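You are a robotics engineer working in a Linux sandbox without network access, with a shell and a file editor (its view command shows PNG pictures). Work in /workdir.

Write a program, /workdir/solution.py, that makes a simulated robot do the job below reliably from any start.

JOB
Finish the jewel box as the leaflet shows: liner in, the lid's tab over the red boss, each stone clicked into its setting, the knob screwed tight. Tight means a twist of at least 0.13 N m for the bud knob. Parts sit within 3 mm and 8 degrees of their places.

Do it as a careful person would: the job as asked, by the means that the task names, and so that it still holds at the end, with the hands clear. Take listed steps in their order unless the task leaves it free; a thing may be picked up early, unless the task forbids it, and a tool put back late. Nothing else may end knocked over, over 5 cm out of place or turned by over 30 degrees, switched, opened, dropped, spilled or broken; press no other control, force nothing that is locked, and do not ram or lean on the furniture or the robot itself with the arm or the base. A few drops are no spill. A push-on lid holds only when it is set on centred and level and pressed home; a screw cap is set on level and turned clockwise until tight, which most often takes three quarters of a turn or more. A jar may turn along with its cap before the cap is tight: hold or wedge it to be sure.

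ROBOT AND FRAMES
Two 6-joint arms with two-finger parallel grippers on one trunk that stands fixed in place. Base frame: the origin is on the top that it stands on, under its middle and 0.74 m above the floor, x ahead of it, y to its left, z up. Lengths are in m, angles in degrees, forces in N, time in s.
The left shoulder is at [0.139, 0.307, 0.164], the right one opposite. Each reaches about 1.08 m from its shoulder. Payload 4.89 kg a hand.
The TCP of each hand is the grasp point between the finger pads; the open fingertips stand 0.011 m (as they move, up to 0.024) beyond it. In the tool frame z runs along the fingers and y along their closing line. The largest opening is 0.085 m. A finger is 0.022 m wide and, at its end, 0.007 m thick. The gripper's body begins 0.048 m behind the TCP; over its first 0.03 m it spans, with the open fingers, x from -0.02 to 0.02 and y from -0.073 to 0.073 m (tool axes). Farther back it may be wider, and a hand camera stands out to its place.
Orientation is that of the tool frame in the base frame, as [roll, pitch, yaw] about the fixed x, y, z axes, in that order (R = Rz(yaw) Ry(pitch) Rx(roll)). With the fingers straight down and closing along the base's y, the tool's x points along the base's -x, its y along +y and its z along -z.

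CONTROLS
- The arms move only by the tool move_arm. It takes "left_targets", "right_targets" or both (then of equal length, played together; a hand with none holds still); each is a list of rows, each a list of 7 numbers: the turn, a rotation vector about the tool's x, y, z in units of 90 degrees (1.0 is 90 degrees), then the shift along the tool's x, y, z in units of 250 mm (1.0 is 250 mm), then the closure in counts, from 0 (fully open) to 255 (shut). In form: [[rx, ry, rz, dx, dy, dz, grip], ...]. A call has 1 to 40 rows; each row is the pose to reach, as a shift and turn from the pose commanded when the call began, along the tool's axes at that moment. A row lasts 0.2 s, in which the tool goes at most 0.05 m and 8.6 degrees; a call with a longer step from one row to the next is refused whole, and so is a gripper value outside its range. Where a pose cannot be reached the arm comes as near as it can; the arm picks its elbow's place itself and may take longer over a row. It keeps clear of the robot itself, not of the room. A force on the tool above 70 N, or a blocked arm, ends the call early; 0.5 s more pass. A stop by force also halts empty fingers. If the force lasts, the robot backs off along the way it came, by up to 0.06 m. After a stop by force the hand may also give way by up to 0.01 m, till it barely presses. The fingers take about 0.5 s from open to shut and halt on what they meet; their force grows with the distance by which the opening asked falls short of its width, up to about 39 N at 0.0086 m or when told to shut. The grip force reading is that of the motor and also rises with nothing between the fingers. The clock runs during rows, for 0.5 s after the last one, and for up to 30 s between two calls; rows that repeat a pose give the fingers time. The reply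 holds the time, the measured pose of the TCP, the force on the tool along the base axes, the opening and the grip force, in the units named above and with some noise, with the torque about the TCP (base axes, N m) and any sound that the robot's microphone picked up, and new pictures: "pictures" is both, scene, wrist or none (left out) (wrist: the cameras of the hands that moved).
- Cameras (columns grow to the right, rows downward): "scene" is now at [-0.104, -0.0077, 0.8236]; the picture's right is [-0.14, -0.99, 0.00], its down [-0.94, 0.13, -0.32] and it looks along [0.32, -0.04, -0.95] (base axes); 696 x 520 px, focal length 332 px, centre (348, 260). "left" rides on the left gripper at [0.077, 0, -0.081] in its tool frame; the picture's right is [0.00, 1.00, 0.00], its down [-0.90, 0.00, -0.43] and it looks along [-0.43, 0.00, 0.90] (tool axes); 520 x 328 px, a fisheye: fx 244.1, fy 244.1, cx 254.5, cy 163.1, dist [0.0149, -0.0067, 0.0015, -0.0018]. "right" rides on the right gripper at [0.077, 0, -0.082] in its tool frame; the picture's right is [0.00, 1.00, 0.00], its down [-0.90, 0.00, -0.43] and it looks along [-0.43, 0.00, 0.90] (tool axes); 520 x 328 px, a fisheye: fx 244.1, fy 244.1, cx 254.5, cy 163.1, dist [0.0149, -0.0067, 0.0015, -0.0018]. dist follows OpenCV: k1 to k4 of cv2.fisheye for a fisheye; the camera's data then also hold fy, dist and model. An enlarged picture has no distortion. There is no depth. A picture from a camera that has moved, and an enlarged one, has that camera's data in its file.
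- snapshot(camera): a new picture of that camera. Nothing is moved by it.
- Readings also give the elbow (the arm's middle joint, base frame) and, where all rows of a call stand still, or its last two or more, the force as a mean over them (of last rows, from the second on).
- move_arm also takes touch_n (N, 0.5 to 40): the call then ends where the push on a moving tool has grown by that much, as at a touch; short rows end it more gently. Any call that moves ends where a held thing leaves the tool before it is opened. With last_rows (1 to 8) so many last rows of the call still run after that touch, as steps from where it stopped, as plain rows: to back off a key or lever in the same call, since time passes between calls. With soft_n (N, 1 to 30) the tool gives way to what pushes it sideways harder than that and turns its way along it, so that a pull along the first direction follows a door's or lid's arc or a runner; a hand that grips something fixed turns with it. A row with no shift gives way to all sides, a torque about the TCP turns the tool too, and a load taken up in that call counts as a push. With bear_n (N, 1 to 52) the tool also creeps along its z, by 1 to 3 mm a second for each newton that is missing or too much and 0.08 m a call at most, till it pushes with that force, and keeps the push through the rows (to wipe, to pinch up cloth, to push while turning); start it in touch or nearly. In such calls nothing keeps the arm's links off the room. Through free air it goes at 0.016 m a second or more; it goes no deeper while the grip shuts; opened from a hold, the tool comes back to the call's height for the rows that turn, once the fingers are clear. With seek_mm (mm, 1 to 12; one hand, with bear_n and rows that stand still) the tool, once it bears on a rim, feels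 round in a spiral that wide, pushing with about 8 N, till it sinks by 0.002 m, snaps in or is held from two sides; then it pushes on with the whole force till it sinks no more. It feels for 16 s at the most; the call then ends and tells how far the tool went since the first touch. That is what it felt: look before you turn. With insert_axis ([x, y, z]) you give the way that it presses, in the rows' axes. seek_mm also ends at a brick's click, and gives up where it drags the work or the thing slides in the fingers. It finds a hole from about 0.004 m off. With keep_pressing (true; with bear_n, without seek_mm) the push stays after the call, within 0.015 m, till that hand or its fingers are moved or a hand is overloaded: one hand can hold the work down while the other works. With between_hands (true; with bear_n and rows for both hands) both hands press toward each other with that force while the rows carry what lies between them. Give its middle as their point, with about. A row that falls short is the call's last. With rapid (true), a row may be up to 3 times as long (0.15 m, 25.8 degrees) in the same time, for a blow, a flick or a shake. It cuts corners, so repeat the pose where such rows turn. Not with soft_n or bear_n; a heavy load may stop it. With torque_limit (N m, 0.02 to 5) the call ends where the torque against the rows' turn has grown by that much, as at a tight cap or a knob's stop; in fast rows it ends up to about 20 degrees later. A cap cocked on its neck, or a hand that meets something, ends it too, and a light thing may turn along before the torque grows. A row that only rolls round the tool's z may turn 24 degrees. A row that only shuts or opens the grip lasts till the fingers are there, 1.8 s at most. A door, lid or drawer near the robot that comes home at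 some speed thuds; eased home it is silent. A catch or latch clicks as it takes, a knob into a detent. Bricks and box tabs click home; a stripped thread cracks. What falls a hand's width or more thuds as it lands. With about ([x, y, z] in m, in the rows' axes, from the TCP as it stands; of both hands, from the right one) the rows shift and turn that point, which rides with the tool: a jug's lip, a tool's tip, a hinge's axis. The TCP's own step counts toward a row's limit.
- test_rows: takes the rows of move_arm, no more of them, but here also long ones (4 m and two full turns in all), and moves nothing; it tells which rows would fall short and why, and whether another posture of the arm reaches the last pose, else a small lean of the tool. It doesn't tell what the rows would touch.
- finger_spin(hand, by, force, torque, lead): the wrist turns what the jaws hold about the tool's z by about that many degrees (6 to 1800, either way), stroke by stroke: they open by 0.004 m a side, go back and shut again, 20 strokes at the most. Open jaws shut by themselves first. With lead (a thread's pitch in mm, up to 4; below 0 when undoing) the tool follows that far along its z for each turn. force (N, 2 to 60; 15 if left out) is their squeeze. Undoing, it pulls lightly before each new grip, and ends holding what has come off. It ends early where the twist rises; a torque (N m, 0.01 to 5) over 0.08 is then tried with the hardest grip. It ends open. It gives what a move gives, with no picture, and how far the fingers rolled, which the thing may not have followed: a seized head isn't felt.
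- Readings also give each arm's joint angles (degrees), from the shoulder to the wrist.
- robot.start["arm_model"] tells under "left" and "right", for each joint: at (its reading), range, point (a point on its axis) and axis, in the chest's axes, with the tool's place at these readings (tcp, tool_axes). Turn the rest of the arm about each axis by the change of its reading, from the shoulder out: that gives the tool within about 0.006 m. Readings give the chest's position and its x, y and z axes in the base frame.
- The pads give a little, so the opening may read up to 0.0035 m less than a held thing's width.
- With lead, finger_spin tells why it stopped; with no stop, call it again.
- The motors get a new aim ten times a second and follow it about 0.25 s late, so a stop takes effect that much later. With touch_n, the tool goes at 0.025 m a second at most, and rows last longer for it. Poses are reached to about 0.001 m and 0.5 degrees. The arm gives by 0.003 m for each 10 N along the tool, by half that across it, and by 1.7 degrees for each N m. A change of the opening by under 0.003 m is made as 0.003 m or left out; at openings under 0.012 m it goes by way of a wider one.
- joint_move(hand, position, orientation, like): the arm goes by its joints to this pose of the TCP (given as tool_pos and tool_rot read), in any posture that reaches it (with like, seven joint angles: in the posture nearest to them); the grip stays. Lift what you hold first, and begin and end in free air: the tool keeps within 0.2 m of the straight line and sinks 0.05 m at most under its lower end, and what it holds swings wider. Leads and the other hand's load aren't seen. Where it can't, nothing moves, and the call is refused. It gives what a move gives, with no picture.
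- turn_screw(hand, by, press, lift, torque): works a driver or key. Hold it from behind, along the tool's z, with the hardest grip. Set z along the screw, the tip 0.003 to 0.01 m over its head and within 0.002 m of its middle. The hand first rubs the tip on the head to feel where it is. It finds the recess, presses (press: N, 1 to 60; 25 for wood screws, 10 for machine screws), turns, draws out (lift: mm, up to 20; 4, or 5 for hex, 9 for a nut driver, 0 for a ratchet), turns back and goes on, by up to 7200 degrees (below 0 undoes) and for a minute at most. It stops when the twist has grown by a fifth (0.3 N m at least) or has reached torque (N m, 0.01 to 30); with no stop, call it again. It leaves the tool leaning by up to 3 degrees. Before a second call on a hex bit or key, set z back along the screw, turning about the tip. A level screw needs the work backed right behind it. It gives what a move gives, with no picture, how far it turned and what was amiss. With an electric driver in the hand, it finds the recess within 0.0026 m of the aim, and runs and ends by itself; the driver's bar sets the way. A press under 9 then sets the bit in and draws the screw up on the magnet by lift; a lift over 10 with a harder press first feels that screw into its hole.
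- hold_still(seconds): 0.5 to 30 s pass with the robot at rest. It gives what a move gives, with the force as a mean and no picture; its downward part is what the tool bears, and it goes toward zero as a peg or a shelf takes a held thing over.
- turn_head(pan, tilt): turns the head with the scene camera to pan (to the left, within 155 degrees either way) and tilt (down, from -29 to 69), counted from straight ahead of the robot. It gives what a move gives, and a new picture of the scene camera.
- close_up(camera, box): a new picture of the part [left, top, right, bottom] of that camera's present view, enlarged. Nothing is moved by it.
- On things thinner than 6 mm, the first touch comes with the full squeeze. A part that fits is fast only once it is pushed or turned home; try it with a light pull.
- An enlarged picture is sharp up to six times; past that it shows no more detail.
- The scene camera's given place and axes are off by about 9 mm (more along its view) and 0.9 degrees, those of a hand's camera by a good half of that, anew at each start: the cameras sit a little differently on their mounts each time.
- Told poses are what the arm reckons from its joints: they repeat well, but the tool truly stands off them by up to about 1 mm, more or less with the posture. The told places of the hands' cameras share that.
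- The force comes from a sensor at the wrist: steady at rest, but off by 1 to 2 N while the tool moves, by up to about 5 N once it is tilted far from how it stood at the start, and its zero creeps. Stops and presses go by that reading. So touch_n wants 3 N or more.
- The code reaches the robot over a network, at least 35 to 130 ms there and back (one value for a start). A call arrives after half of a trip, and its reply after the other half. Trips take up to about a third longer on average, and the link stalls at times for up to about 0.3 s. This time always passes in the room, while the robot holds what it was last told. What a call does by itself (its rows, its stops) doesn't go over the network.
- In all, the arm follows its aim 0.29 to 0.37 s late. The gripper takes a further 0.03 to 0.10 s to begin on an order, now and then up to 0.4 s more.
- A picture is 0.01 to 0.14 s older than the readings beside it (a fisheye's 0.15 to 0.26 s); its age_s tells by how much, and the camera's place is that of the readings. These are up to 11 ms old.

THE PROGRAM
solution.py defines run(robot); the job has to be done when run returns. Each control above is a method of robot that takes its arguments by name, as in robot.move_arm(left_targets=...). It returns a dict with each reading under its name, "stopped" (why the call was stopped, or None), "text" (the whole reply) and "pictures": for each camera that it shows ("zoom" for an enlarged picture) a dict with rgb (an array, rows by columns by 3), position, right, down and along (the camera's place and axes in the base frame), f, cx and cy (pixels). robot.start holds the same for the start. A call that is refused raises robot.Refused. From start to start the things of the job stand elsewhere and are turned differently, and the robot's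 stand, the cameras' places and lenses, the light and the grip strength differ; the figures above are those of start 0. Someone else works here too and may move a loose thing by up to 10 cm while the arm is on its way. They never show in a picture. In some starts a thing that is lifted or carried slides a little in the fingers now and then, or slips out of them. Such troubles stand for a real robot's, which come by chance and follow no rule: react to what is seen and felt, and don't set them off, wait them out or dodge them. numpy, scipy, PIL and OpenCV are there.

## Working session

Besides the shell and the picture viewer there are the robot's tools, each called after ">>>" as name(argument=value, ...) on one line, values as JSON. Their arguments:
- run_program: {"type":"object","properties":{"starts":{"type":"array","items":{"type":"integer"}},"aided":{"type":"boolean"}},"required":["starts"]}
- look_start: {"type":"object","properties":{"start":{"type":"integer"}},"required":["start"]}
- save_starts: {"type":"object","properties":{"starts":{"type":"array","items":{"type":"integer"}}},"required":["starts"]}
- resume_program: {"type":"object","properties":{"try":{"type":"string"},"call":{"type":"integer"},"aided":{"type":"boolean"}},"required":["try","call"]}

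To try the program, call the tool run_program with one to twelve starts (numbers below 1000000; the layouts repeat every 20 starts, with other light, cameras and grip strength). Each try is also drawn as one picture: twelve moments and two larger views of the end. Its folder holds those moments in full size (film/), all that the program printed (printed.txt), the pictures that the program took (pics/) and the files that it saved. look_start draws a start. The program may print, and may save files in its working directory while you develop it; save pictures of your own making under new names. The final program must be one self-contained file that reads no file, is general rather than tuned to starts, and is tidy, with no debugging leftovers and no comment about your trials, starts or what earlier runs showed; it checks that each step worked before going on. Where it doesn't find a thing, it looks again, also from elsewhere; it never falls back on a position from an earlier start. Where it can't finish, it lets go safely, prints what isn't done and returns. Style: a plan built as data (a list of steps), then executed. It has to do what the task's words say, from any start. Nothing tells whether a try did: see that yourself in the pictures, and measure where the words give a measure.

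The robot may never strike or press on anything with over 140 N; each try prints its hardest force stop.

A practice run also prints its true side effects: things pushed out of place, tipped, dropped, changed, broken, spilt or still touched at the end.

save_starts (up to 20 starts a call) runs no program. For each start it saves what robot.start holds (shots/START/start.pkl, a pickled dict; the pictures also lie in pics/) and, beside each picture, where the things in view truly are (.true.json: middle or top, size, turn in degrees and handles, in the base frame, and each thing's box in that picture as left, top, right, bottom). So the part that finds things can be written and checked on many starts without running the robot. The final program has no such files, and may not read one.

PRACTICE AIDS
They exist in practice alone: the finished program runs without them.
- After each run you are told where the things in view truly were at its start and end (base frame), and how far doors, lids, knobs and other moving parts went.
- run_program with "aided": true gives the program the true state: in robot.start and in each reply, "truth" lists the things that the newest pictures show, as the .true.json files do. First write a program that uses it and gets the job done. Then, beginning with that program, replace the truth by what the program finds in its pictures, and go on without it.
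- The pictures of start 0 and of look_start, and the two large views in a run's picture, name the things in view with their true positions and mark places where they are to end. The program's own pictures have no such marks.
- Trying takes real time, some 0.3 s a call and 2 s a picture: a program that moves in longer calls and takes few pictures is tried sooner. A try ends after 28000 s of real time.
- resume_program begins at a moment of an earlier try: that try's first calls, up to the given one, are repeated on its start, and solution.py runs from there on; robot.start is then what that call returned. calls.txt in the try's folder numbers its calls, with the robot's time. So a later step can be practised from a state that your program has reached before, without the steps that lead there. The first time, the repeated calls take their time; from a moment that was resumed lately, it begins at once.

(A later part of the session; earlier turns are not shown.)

```bash
cd /workdir; cat dev/e5.py; cat dev/tri.py; cat dev/mont.py; cat shots/0/*.true.json 2>/dev/null | head -60; ls shots/0 shots/0/pics
```

```text
def run(robot):
    b=Bot(robot)
    out=[]
    def shot(h,box,tag):
        r=robot.close_up(camera=h,box=box) if box else robot.snapshot(camera=h)
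        p=r['pictures']['zoom' if box else h]
        out.append(dict(pic=p,hand=h,tag=tag,pose=b.pose(h) if h!='scene' else None,width=b.r.get(h+'_width'),truth=r.get('truth')))
        return r
    b.park('right')
    h='left'
    b.to(h,[0.35,0.15,0.25],down(180),g=0)
    for yaw,z in ((250,0.12),(160,0.17),(70,0.12),(-20,0.17)):
        b.to(h,[0.21,0.11,z],down(yaw),hold=2); r=shot(h,[110,0,400,240],'cal'); 
    print(list(r.keys()))
    bx=np.array(b.thing('jewel box')['centre'])*[1,1,0]
    b.to(h,bx+[0.02,0,0.14],down(0),hold=2); shot(h,[150,40,360,250],'box')
    b.to(h,bx+[0,0,0.14],down(90),hold=2); shot(h,[150,40,360,250],'box')
    b.to(h,[0.13,-0.2,0.2],down(0),hold=2); shot(h,None,'wide'); shot(h,[110,0,400,240],'wide')
    c=np.array(b.thing('velvet liner')['centre'])*[1,1,0]; y=b.thing('velvet liner')['yaw']
    b.to(h,c+[0,0,0.1],down(y),hold=2); shot(h,[150,40,360,250],'liner')
    b.to(h,c+[0,0,0.1],down(y-80),hold=2); shot(h,[150,40,360,250],'liner')
    c=np.array(b.thing('jewel box lid')['centre'])*[1,1,0]; y=b.thing('jewel box lid')['yaw']-90
    b.to(h,c+[0,0,0.09],down(y),hold=2); shot(h,[150,40,360,250],'lid'); shot(h,[180,50,330,200],'lid')
    b.to(h,c+[0,0.0,0.09],down(y+70),hold=2); shot(h,[150,40,360,250],'lid')
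    b.to(h,[0.2,-0.1,0.17],down(0))
    if abs(bx[1])<0.01:
        b.go(h,[0.066,0,0.16],g=255)
        b.go(h,[0.066,0,0.10],touch_n=3,tag='bracket',hold=2); shot(h,[180,120,330,270],'bracket')
        b.go(h,[0.066,0,0.16])
    b.go(h,[0.25,0.05,0.2],down(45),g=0)
    b.go(h,[0.4,0.2,0.25],down(120))
    b.park('left')
    shot('scene',[180,200,360,380],'scene');shot('scene',[310,200,510,390],'scene')
    b.unpark('right'); h='right'
    for yaw,z in ((110,0.12),(200,0.17),(290,0.12),(380,0.17)):
        b.to(h,[0.16,0.17,z],down(yaw),hold=2); shot(h,[110,0,400,240],'cal'); shot(h,None,'wide')
    for name in ('square turquoise stone','round coral stone','lotus collar','bud knob'):
        c=np.array(b.thing(name)['centre'])*[1,1,0]
        if name[0] in 'lb' and (c[0]<0.03 or c[1]>0.26): continue
        for yaw,lean,z in ((360,0,0.06),(290,0,0.06),(360,-30,0.055)):
            b.to(h,c+[0,0,z],down(yaw,lean),hold=2); r=b.zoom(h,c+[0,0,0.01],42)
            out.append(dict(pic=r['pictures']['zoom'],hand=h,tag=name,pose=b.pose(h),width=b.r.get(h+'_width'),truth=r.get('truth')))
        b.by(h,[0,0,0.06])
    import pickle; pickle.dump(out,open('views.pkl','wb'))
import json,numpy as np
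def ray(f,u,v):
    j=json.load(open(f)); 
    x=(u-j['cx'])/j['f'];y=(v-j['cy'])/j.get('fy',j['f'])
    if j.get('model')=='fisheye':
        td=np.hypot(x,y);t=td
        for _ in range(8): t=td/(1+sum(k*t**(2*i+2) for i,k in enumerate(j['dist'])))
        x,y=x/td*np.tan(t),y/td*np.tan(t)
    d=np.array(j['along'])+x*np.array(j['right'])+y*np.array(j['down'])
    return np.array(j['position']),d/np.linalg.norm(d)
def tri(*obs):
    A=0;b=0
    for o in obs:
        p,d=ray(*o);M=np.eye(3)-np.outer(d,d);A=A+M;b=b+M@p
    return np.linalg.solve(A,b)
def onz(f,u,v,z):
    p,d=ray(f,u,v);return p+d*(z-p[2])/d[2]
import sys
from PIL import Image, ImageDraw
def mont(files,out,cols=2,scale=1.0):
    ims=[Image.open(f).convert('RGB') for f in files]
    ims=[m.resize((int(m.width*scale),int(m.height*scale)),Image.LANCZOS) if scale!=1 else m for m in ims]
    w=max(m.width for m in ims);h=max(m.height for m in ims)
    o=Image.new('RGB',(w*cols,h*((len(ims)+cols-1)//cols)))
    for i,m in enumerate(ims):
        ImageDraw.Draw(m).text((3,3),files[i].split('/')[-1],fill=(255,255,0))
        o.paste(m,(w*(i%cols),h*(i//cols)))
    o.save(out)
if __name__=='__main__':
    mont(sys.argv[3:],'tmp/m.png',int(sys.argv[1]),float(sys.argv[2]))
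shots/0:
pics
start.pkl

shots/0/pics:
000_left.json
000_left.png
000_left.true.json
000_right.json
000_right.png
000_right.true.json
000_scene.json
000_scene.png
000_scene.true.json
```

```bash
cd /workdir; python3 - <<'E'
import pickle, numpy as np
from PIL import Image
for s in (0,1):
    V=pickle.load(open(f'runs/015_start{s}/views.pkl','rb'))
    print(len(V))
    for i,v in enumerate(V):
        p=v['pic']
        print(i,v['hand'],v['tag'],p['rgb'].shape,round(p['f'],1),p['cx'],p['cy'],np.round(p['position'],4),[k for k in p if k not in('rgb','position','right','down','along','f','cx','cy')])
        Image.fromarray(p['rgb']).save(f'tmp/v{s}_{i:02d}.png')
    print(V[0]['truth'])
E
python3 -c "
import json;print(json.dumps(json.load(open('/workdir/shots/0/pics/000_scene.true.json')))[:3000])"
```

```text
32
0 left cal (520, 520, 3) 318.7 258.7 347.2 [0.186  0.0365 0.2017] ['age_s']
1 left cal (520, 520, 3) 318.7 258.7 347.2 [0.1378 0.1349 0.2522] ['age_s']
2 left cal (520, 520, 3) 318.7 258.7 347.2 [0.2366 0.1808 0.202 ] ['age_s']
3 left cal (520, 520, 3) 318.7 258.7 347.2 [0.2829 0.0828 0.2516] ['age_s']
4 left box (520, 520, 3) 517.0 258.3 309.9 [ 0.2289 -0.0517  0.2215] ['age_s']
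5 left box (520, 520, 3) 517.0 258.3 309.9 [0.1317 0.0264 0.222 ] ['age_s']
6 left wide (328, 520, 3) 244.1 254.5 163.1 [ 0.2081 -0.2017  0.2816] ['fy', 'dist', 'model', 'age_s']
7 left wide (520, 520, 3) 318.7 258.7 347.2 [ 0.2081 -0.2017  0.2817] ['age_s']
8 left liner (520, 520, 3) 517.0 258.3 309.9 [ 0.2113 -0.1786  0.1812] ['age_s']
9 left liner (520, 520, 3) 517.0 258.3 309.9 [ 0.271  -0.2581  0.1813] ['age_s']
10 left lid (520, 520, 3) 517.0 258.3 309.9 [ 0.0526 -0.2674  0.1719] ['age_s']
11 left lid (520, 520, 3) 761.1 258.0 396.2 [ 0.0527 -0.2675  0.1719] ['age_s']
12 left lid (520, 520, 3) 517.0 258.3 309.9 [ 0.0044 -0.1931  0.1716] ['age_s']
13 scene scene (520, 696, 3) 960.1 573.3 173.3 [-0.104  -0.0077  0.8236] ['age_s']
14 scene scene (520, 696, 3) 909.6 178.3 164.2 [-0.104  -0.0077  0.8236] ['age_s']
15 right cal (520, 520, 3) 318.7 258.7 347.2 [0.1328 0.2418 0.2029] ['age_s']
16 right wide (328, 520, 3) 244.1 254.5 163.1 [0.1327 0.2418 0.2029] ['fy', 'dist', 'model', 'age_s']
17 right cal (520, 520, 3) 318.7 258.7 347.2 [0.0868 0.1437 0.2509] ['age_s']
18 right wide (328, 520, 3) 244.1 254.5 163.1 [0.0868 0.1437 0.2509] ['fy', 'dist', 'model', 'age_s']
19 right cal (520, 520, 3) 318.7 258.7 347.2 [0.186  0.0983 0.2018] ['age_s']
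20 right wide (328, 520, 3) 244.1 254.5 163.1 [0.186  0.0983 0.2018] ['fy', 'dist', 'model', 'age_s']
21 right cal (520, 520, 3) 318.7 258.7 347.2 [0.2321 0.1966 0.2514] ['age_s']
22 right wide (328, 520, 3) 244.1 254.5 163.1 [0.2321 0.1966 0.2514] ['fy', 'dist', 'model', 'age_s']
23 right square turquoise stone (520, 520, 3) 1462.1 269.2 116.6 [0.1755 0.0965 0.1413] ['age_s']
24 right square turquoise stone (520, 520, 3) 1466.5 262.9 135.3 [0.1236 0.0258 0.142 ] ['age_s']
25 right square turquoise stone (520, 520, 3) 1440.6 225.0 18.2 [0.1359 0.0596 0.1557] ['age_s']
26 right round coral stone (520, 520, 3) 1464.3 263.3 129.2 [0.15   0.1634 0.1407] ['age_s']
27 right round coral stone (520, 520, 3) 1464.3 256.3 129.2 [0.0984 0.0906 0.1409] ['age_s']
28 right round coral stone (520, 520, 3) 1409.5 244.1 -63.1 [0.107  0.1481 0.1618] ['age_s']
29 right bud knob (520, 520, 3) 1466.5 262.9 135.3 [0.1418 0.2099 0.1419] ['age_s']
30 right bud knob (520, 520, 3) 1464.3 263.3 129.2 [0.0921 0.1382 0.141 ] ['age_s']
31 right bud knob (520, 520, 3) 1391.5 256.9 -102.1 [0.0917 0.2105 0.1641] ['age_s']
[{'name': 'velvet liner', 'centre': [0.193, -0.253, 0.013], 'size': [0.119, 0.119, 0.026], 'yaw': 77.0, 'tilt': 0, 'foot_top_z': [0.0, 0.026]}, {'name': 'jewel box lid', 'centre': [-0.024, -0.264, 0.02], 'size': [0.132, 0.148, 0.04], 'yaw': 89.0, 'tilt': 0, 'foot_top_z': [0.0, 0.04]}, {'name': 'lotus collar', 'centre': [-0.019, 0.149, 0.004], 'size': [0.034, 0.032, 0.008], 'yaw': 120.0, 'tilt': 0, 'foot_top_z': [0.0, 0.008]}, {'name': 'square turquoise stone', 'centre': [0.098, 0.097, 0.007], 'size': [0.018, 0.018, 0.014], 'yaw': 81.0, 'tilt': 0, 'foot_top_z': [0.0, 0.015]}, {'name': 'square turquoise stone', 'centre': [0.265, 0.013, 0.007], 'size': [0.018, 0.018, 0.014], 'yaw': 99.0,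 'tilt': 0, 'foot_top_z': [0.0, 0.015]}, {'name': 'square turquoise stone', 'centre': [0.216, 0.113, 0.007], 'size': [0.018, 0.018, 0.014], 'yaw': 128.0, 'tilt': 0, 'foot_top_z': [0.0, 0.015]}, {'name': 'square turquoise stone', 'centre': [0.095, 0.307, 0.007], 'size': [0.018, 0.018, 0.014], 'yaw': 133.0, 'tilt': 0, 'foot_top_z': [0.0, 0.015]}, {'name': 'round coral stone', 'centre': [0.073, 0.163, 0.008], 'size': [0.018, 0.018, 0.015], 'yaw': 78.0, 'tilt': 0, 'foot_top_z': [0.0, 0.015]}, {'name': 'round coral stone', 'centre': [0.249, 0.238, 0.008], 'size': [0.018, 0.018, 0.015], 'yaw': 118.0, 'tilt': 0, 'foot_top_z': [0.0, 0.015]}, {'name': 'round lapis stone', 'centre': [0.156, 0.179, 0.008], 'size': [0.018, 0.018, 0.015], 'yaw': 52.0, 'tilt': 0, 'foot_top_z': [0.0, 0.015]}, {'name': 'round lapis stone', 'centre': [0.16, 0.343, 0.008], 'size': [0.018, 0.018, 0.015], 'yaw': 120.0, 'tilt': 0, 'foot_top_z': [0.0, 0.015]}, {'name': 'bud knob', 'centre': [0.066, 0.21, 0.014], 'size': [0.026, 0.026, 0.028], 'yaw': 73.0, 'tilt': 0, 'foot_top_z': [0.0, 0.028]}, {'name': 'jewel box', 'centre': [0.131, -0.05, 0.02], 'size': [0.128, 0.13, 0.04], 'yaw': 90.0, 'tilt': 0, 'foot_top_z': [0.0, 0.04]}]
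33
0 left cal (520, 520, 3) 318.7 258.7 347.2 [0.185  0.0377 0.2014] ['age_s']
1 left cal (520, 520, 3) 318.7 258.7 347.2 [0.139  0.1352 0.2501] ['age_s']
2 left cal (520, 520, 3) 318.7 258.7 347.2 [0.2379 0.1813 0.2   ] ['age_s']
3 left cal (520, 520, 3) 318.7 258.7 347.2 [0.2823 0.0835 0.2507] ['age_s']
4 left box (520, 520, 3) 517.0 258.3 309.9 [ 0.2275 -0.0009  0.2197] ['age_s']
5 left box (520, 520, 3) 517.0 258.3 309.9 [0.1325 0.0753 0.2207] ['age_s']
6 left wide (328, 520, 3) 244.1 254.5 163.1 [ 0.2075 -0.1996  0.2809] ['fy', 'dist', 'model', 'age_s']
7 left wide (520, 520, 3) 318.7 258.7 347.2 [ 0.2075 -0.1996  0.2809] ['age_s']
8 left liner (520, 520, 3) 517.0 258.3 309.9 [ 0.2654 -0.1185  0.1812] ['age_s']
9 left liner (520, 520, 3) 517.0 258.3 309.9 [ 0.286  -0.2144  0.18  ] ['age_s']
10 left lid (520, 520, 3) 517.0 258.3 309.9 [ 0.1042 -0.2061  0.1707] ['age_s']
11 left lid (520, 520, 3) 761.1 258.0 396.2 [ 0.1041 -0.2061  0.1707] ['age_s']
12 left lid (520, 520, 3) 517.0 258.3 309.9 [ 0.0578 -0.1317  0.1703] ['age_s']
13 left bracket (520, 520, 3) 767.1 258.0 145.2 [ 0.1434 -0.0008  0.18  ] ['age_s']
14 scene scene (520, 696, 3) 970.7 573.3 173.3 [-0.1011 -0.007   0.8255] ['age_s']
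15 scene scene (520, 696, 3) 919.6 178.3 164.2 [-0.1011 -0.007   0.8255] ['age_s']
16 right cal (520, 520, 3) 318.7 258.7 347.2 [0.1339 0.2428 0.2028] ['age_s']
17 right wide (328, 520, 3) 244.1 254.5 163.1 [0.134  0.2428 0.2028] ['fy', 'dist', 'model', 'age_s']
18 right cal (520, 520, 3) 318.7 258.7 347.2 [0.0881 0.1432 0.2514] ['age_s']
19 right wide (328, 520, 3) 244.1 254.5 163.1 [0.088  0.1432 0.2514] ['fy', 'dist', 'model', 'age_s']
20 right cal (520, 520, 3) 318.7 258.7 347.2 [0.1868 0.0982 0.201 ] ['age_s']
21 right wide (328, 520, 3) 244.1 254.5 163.1 [0.1868 0.0982 0.201 ] ['fy', 'dist', 'model', 'age_s']
22 right cal (520, 520, 3) 318.7 258.7 347.2 [0.232  0.1963 0.252 ] ['age_s']
23 right wide (328, 520, 3) 244.1 254.5 163.1 [0.232  0.1963 0.252 ] ['fy', 'dist', 'model', 'age_s']
24 right square turquoise stone (520, 520, 3) 1466.5 250.5 135.3 [0.2027 0.121  0.1412] ['age_s']
25 right square turquoise stone (520, 520, 3) 1464.3 263.3 129.2 [0.1525 0.0488 0.1411] ['age_s']
26 right square turquoise stone (520, 520, 3) 1417.7 231.6 -40.1 [0.1639 0.0977 0.1599] ['age_s']
27 right round coral stone (520, 520, 3) 1464.3 263.3 129.2 [0.3593 0.1018 0.1408] ['age_s']
28 right round coral stone (520, 520, 3) 1464.3 263.3 129.2 [0.3083 0.0286 0.1405] ['age_s']
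29 right round coral stone (520, 520, 3) 1395.4 263.2 -97.2 [0.3069 0.1018 0.1639] ['age_s']
30 right bud knob (520, 520, 3) 1464.3 263.3 129.2 [0.1582 0.2508 0.1416] ['age_s']
31 right bud knob (520, 520, 3) 1466.5 262.9 141.9 [0.1064 0.1792 0.1417] ['age_s']
32 right bud knob (520, 520, 3) 1391.5 262.8 -102.1 [0.1068 0.2515 0.1637] ['age_s']
[{'name': 'velvet liner', 'centre': [0.218, -0.179, 0.013], 'size': [0.119, 0.119, 0.026], 'yaw': 53.0, 'tilt': 0, 'foot_top_z': [0.0, 0.026]}, {'name': 'jewel box lid', 'centre': [0.027, -0.201, 0.02], 'size': [0.132, 0.148, 0.04], 'yaw': 87.0, 'tilt': 0, 'foot_top_z': [0.0, 0.04]}, {'name': 'lotus collar', 'centre': [-0.041, 0.094, 0.004], 'size': [0.034, 0.032, 0.008], 'yaw': 71.0, 'tilt': 0, 'foot_top_z': [0.0, 0.008]}, {'name': 'square turquoise stone', 'centre': [0.127, 0.121, 0.007], 'size': [0.018, 0.018, 0.014], 'yaw': 55.0, 'tilt': 0, 'foot_top_z': [0.0, 0.015]}, {'name': 'square turquoise stone', 'centre': [0.246, 0.058, 0.007], 'size': [0.018, 0.018, 0.014], 'yaw': 141.0, 'tilt': 0, 'foot_top_z': [0.0, 0.015]}, {'name': 'square turquoise stone', 'centre': [0.271, 0.146, 0.007], 'size': [0.018, 0.018, 0.014], 'yaw': 91.0, 'tilt': 0, 'foot_top_z': [0.0, 0.015]}, {'name': 'square turquoise stone', 'centre': [0.248, 0.357, 0.007], 'size': [0.018, 0.018, 0.014], 'yaw': 120.0, 'tilt': 0, 'foot_top_z': [0.0, 0.015]}, {'name': 'round coral stone', 'centre': [0.282, 0.101, 0.008], 'size': [0.018, 0.018, 0.015], 'yaw': 45.0, 'tilt': 0, 'foot_top_z': [0.0, 0.015]}, {'name': 'round coral stone', 'centre': [0.118, 0.196, 0.008], 'size': [0.018, 0.018, 0.015], 'yaw': 133.0, 'tilt': 0, 'foot_top_z': [0.0, 0.015]}, {'name': 'round lapis stone', 'centre': [0.18, 0.181, 0.008], 'size': [0.018, 0.018, 0.015], 'yaw': 96.0, 'tilt': 0, 'foot_top_z':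 [0.0, 0.015]}, {'name': 'round lapis stone', 'centre': [0.163, 0.375, 0.008], 'size': [0.018, 0.018, 0.015], 'yaw': 116.0, 'tilt': 0, 'foot_top_z': [0.0, 0.015]}, {'name': 'bud knob', 'centre': [0.081, 0.251, 0.014], 'size': [0.026, 0.026, 0.028], 'yaw': 89.0, 'tilt': 0, 'foot_top_z': [0.0, 0.028]}, {'name': 'jewel box', 'centre': [0.131, 0.0, 0.02], 'size': [0.128, 0.13, 0.04], 'yaw': 90.0, 'tilt': 0, 'foot_top_z': [0.0, 0.04]}]
{"time_s": 0.0, "things": [{"name": "velvet liner", "centre": [0.193, -0.253, 0.013], "size": [0.119, 0.119, 0.026], "yaw": 77.0, "tilt": 0, "foot_top_z": [0.0, 0.026], "box": [401, 220, 448, 265]}, {"name": "jewel box lid", "centre": [-0.024, -0.264, 0.02], "size": [0.132, 0.148, 0.04], "yaw": 89.0, "tilt": 0, "foot_top_z": [0.0, 0.04], "box": [417, 293, 483, 358]}, {"name": "lotus collar", "centre": [-0.019, 0.149, 0.004], "size": [0.034, 0.032, 0.008], "yaw": 120.0, "tilt": 0, "foot_top_z": [0.0, 0.008], "box": [271, 339, 286, 355]}, {"name": "square turquoise stone", "centre": [0.098, 0.097, 0.007], "size": [0.018, 0.018, 0.014], "yaw": 81.0, "tilt": 0, "foot_top_z": [0.0, 0.015], "box": [291, 292, 299, 300]}, {"name": "square turquoise stone", "centre": [0.265, 0.013, 0.007], "size": [0.018, 0.018, 0.014], "yaw": 99.0, "tilt": 0, "foot_top_z": [0.0, 0.015], "box": [317, 226, 325, 235]}, {"name": "square turquoise stone", "centre": [0.216, 0.113, 0.007], "size": [0.018, 0.018, 0.014], "yaw": 128.0, "tilt": 0, "foot_top_z": [0.0, 0.015], "box": [280, 248, 290, 258]}, {"name": "square turquoise stone", "centre": [0.095, 0.307, 0.007], "size": [0.018, 0.018, 0.014], "yaw": 133.0, "tilt": 0, "foot_top_z": [0.0, 0.015], "box": [204, 304, 215, 314]}, {"name": "round coral stone", "centre": [0.073, 0.163, 0.008], "size": [0.018, 0.018, 0.015], "yaw":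 78.0, "tilt": 0, "foot_top_z": [0.0, 0.015], "box": [265, 306, 274, 314]}, {"name": "round coral stone", "centre": [0.249, 0.238, 0.008], "size": [0.018, 0.018, 0.015], "yaw": 118.0, "tilt": 0, "foot_top_z": [0.0, 0.015], "box": [232, 244, 240, 251]}, {"name": "round lapis stone", "centre": [0.156, 0.179, 0.008], "size": [0.018, 0.018, 0.015], "yaw": 52.0, "tilt": 0, "foot_top_z": [0.0, 0.015], "box": [257, 274, 265, 282]}, {"name": "round lapis stone", "centre": [0.16, 0.343, 0.008], "size": [0.018, 0.018, 0.015], "yaw": 120.0, "tilt": 0, "foot_top_z": [0.0, 0.015]}, {"name": "bud knob", "centre": [0.066, 0.21, 0.014], "size": [0.026, 0.026, 0.028], "yaw": 73.0, "tilt": 0, "foot_top_z": [0.0, 0.028], "box": [244, 310, 256, 321]}, {"name": "jewel box", "centre": [0.131, -0.05, 0.02], "size": [0.128, 0.13, 0.04], "yaw": 90.0, "tilt": 0, "foot_top_z": [0.0, 0.04], "box": [323, 244, 382, 301]}]}
```

View /workdir/start0/pics/000_scene.png

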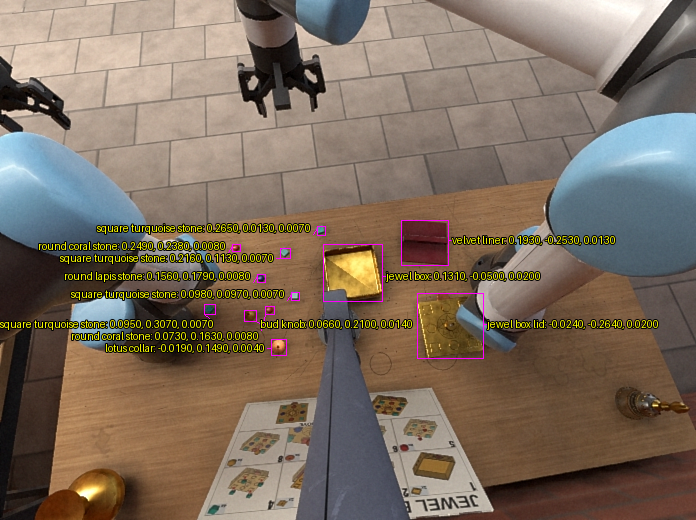

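```bash
cd /workdir; python3 dev/mont.py 4 0.9 tmp/v0_0[0-5].png tmp/v0_0[7-9].png tmp/v0_1[0-2].png; cp tmp/m.png tmp/m1.png; python3 dev/mont.py 4 0.9 tmp/v1_0[0-5].png tmp/v1_0[7-9].png tmp/v1_1[0-2].png; cp tmp/m.png tmp/m2.png
```

```text
(no output)
```

View /workdir/tmp/m1.png

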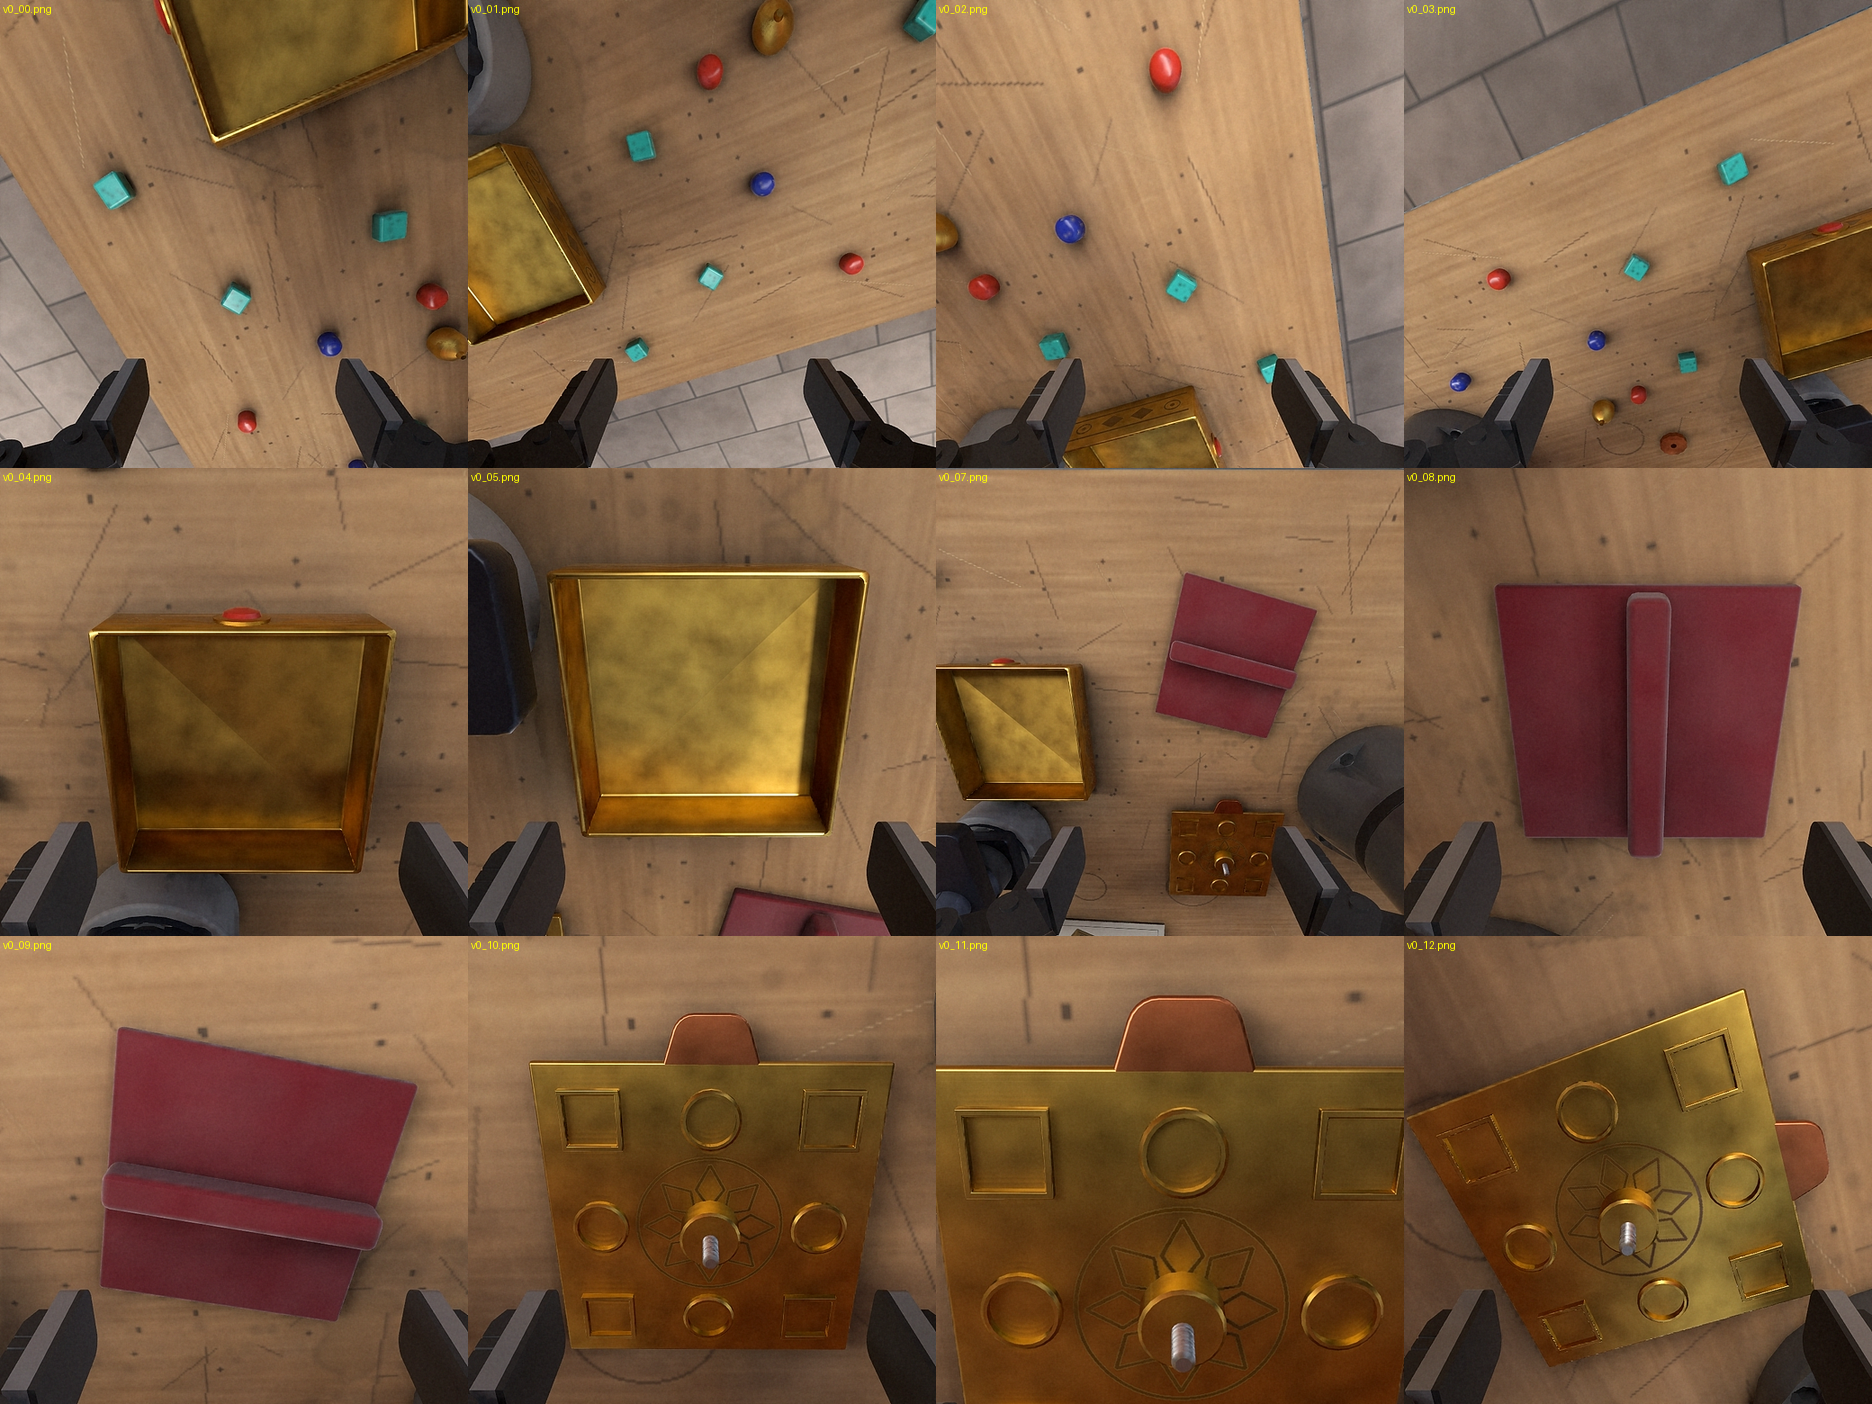

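View /workdir/tmp/m2.png

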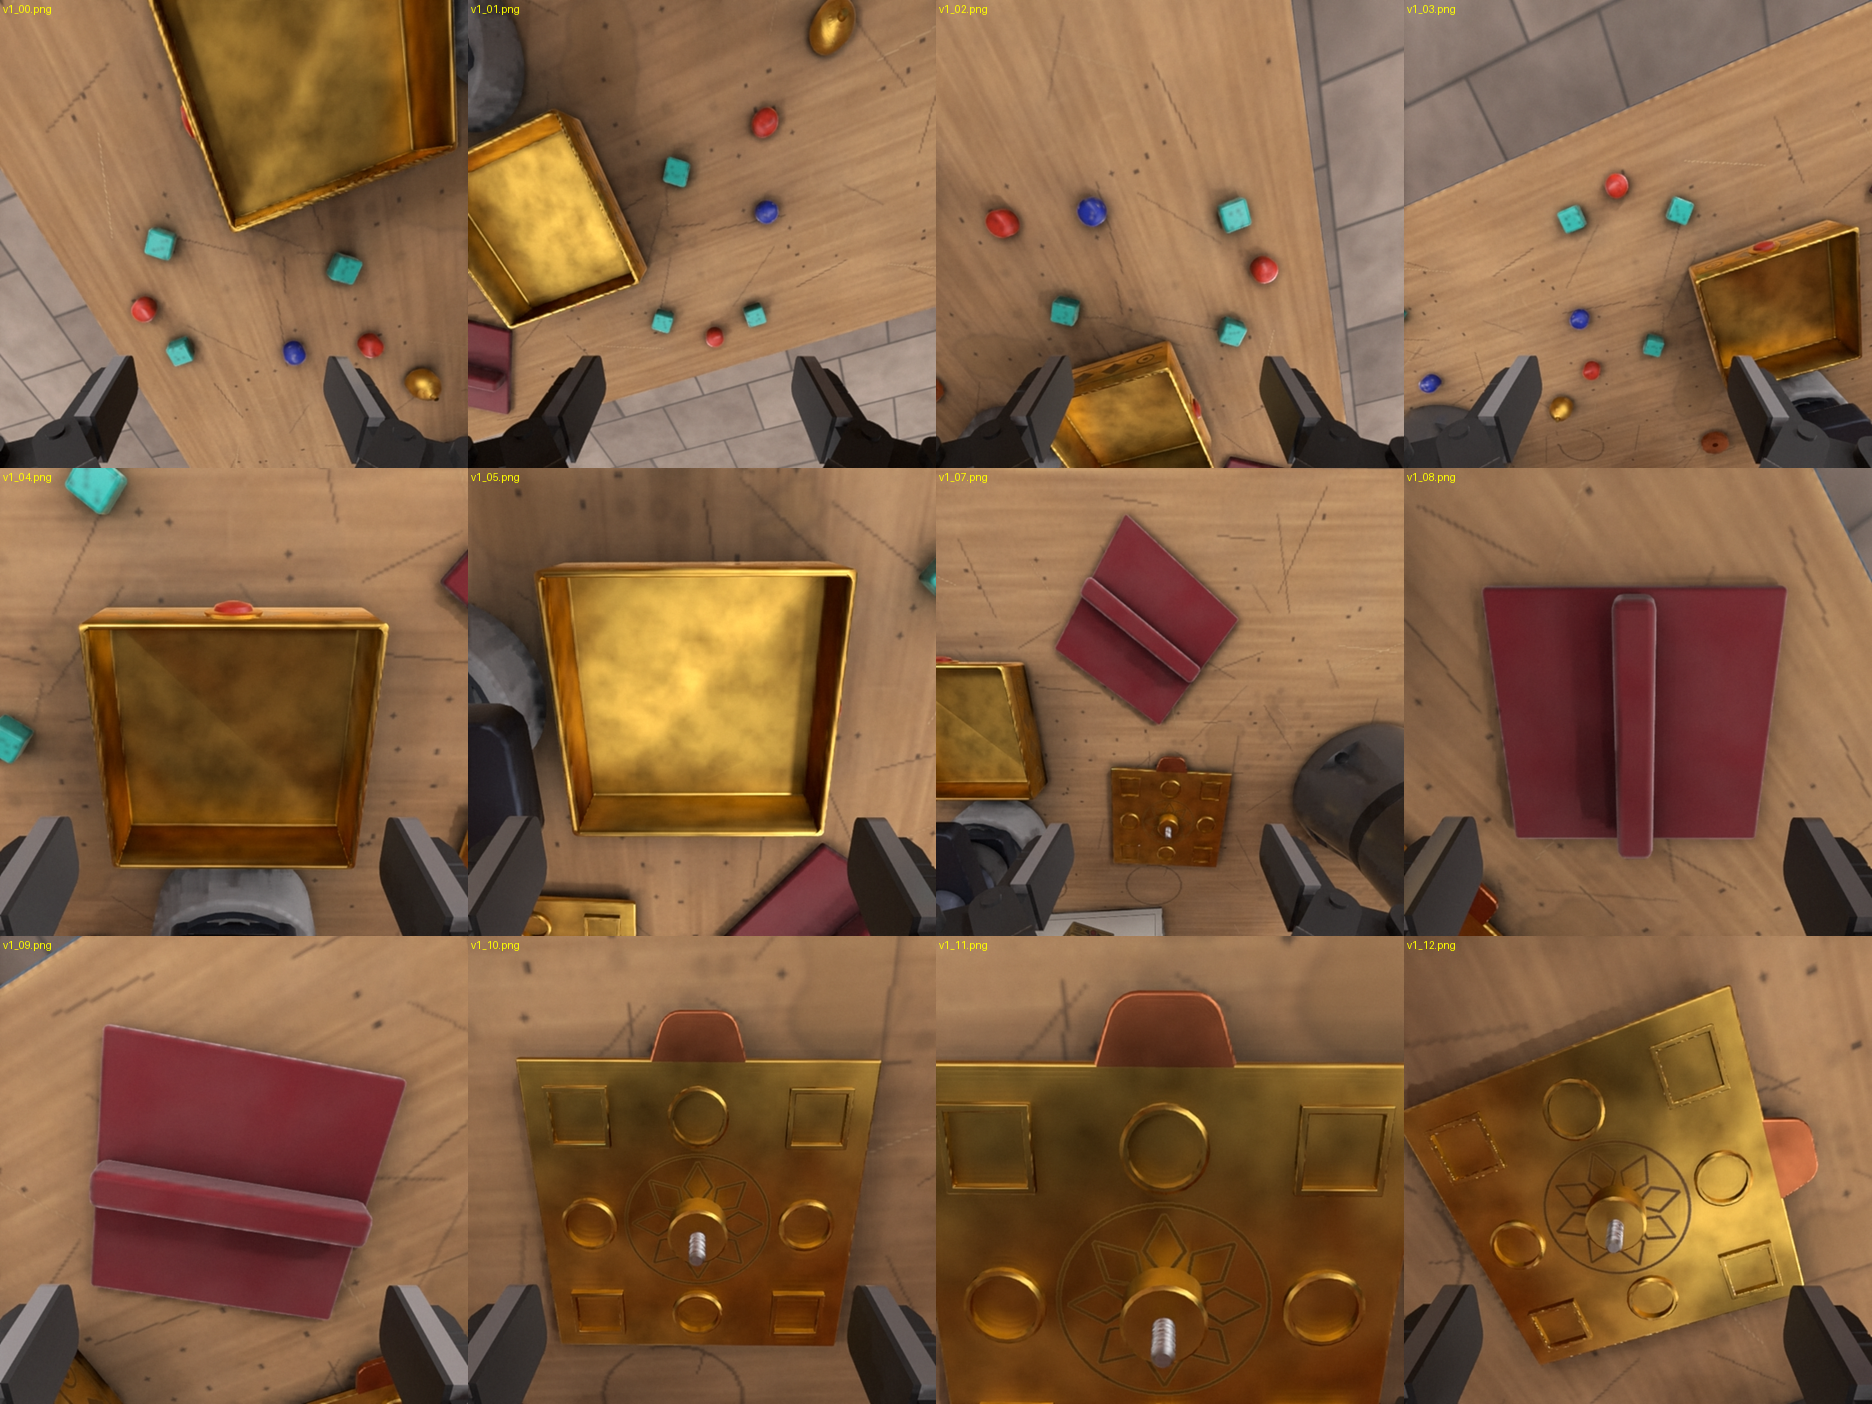

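```bash
cd /workdir; python3 dev/mont.py 5 0.7 tmp/v0_{15,17,19,21}.png tmp/v0_2[3-9].png tmp/v0_3[01].png tmp/v1_2[4-9].png tmp/v1_3[0-2].png; cp tmp/m.png tmp/m1.png; python3 dev/mont.py 2 1 tmp/v0_1[34].png tmp/v1_1[45].png
```

```text
(no output)
```

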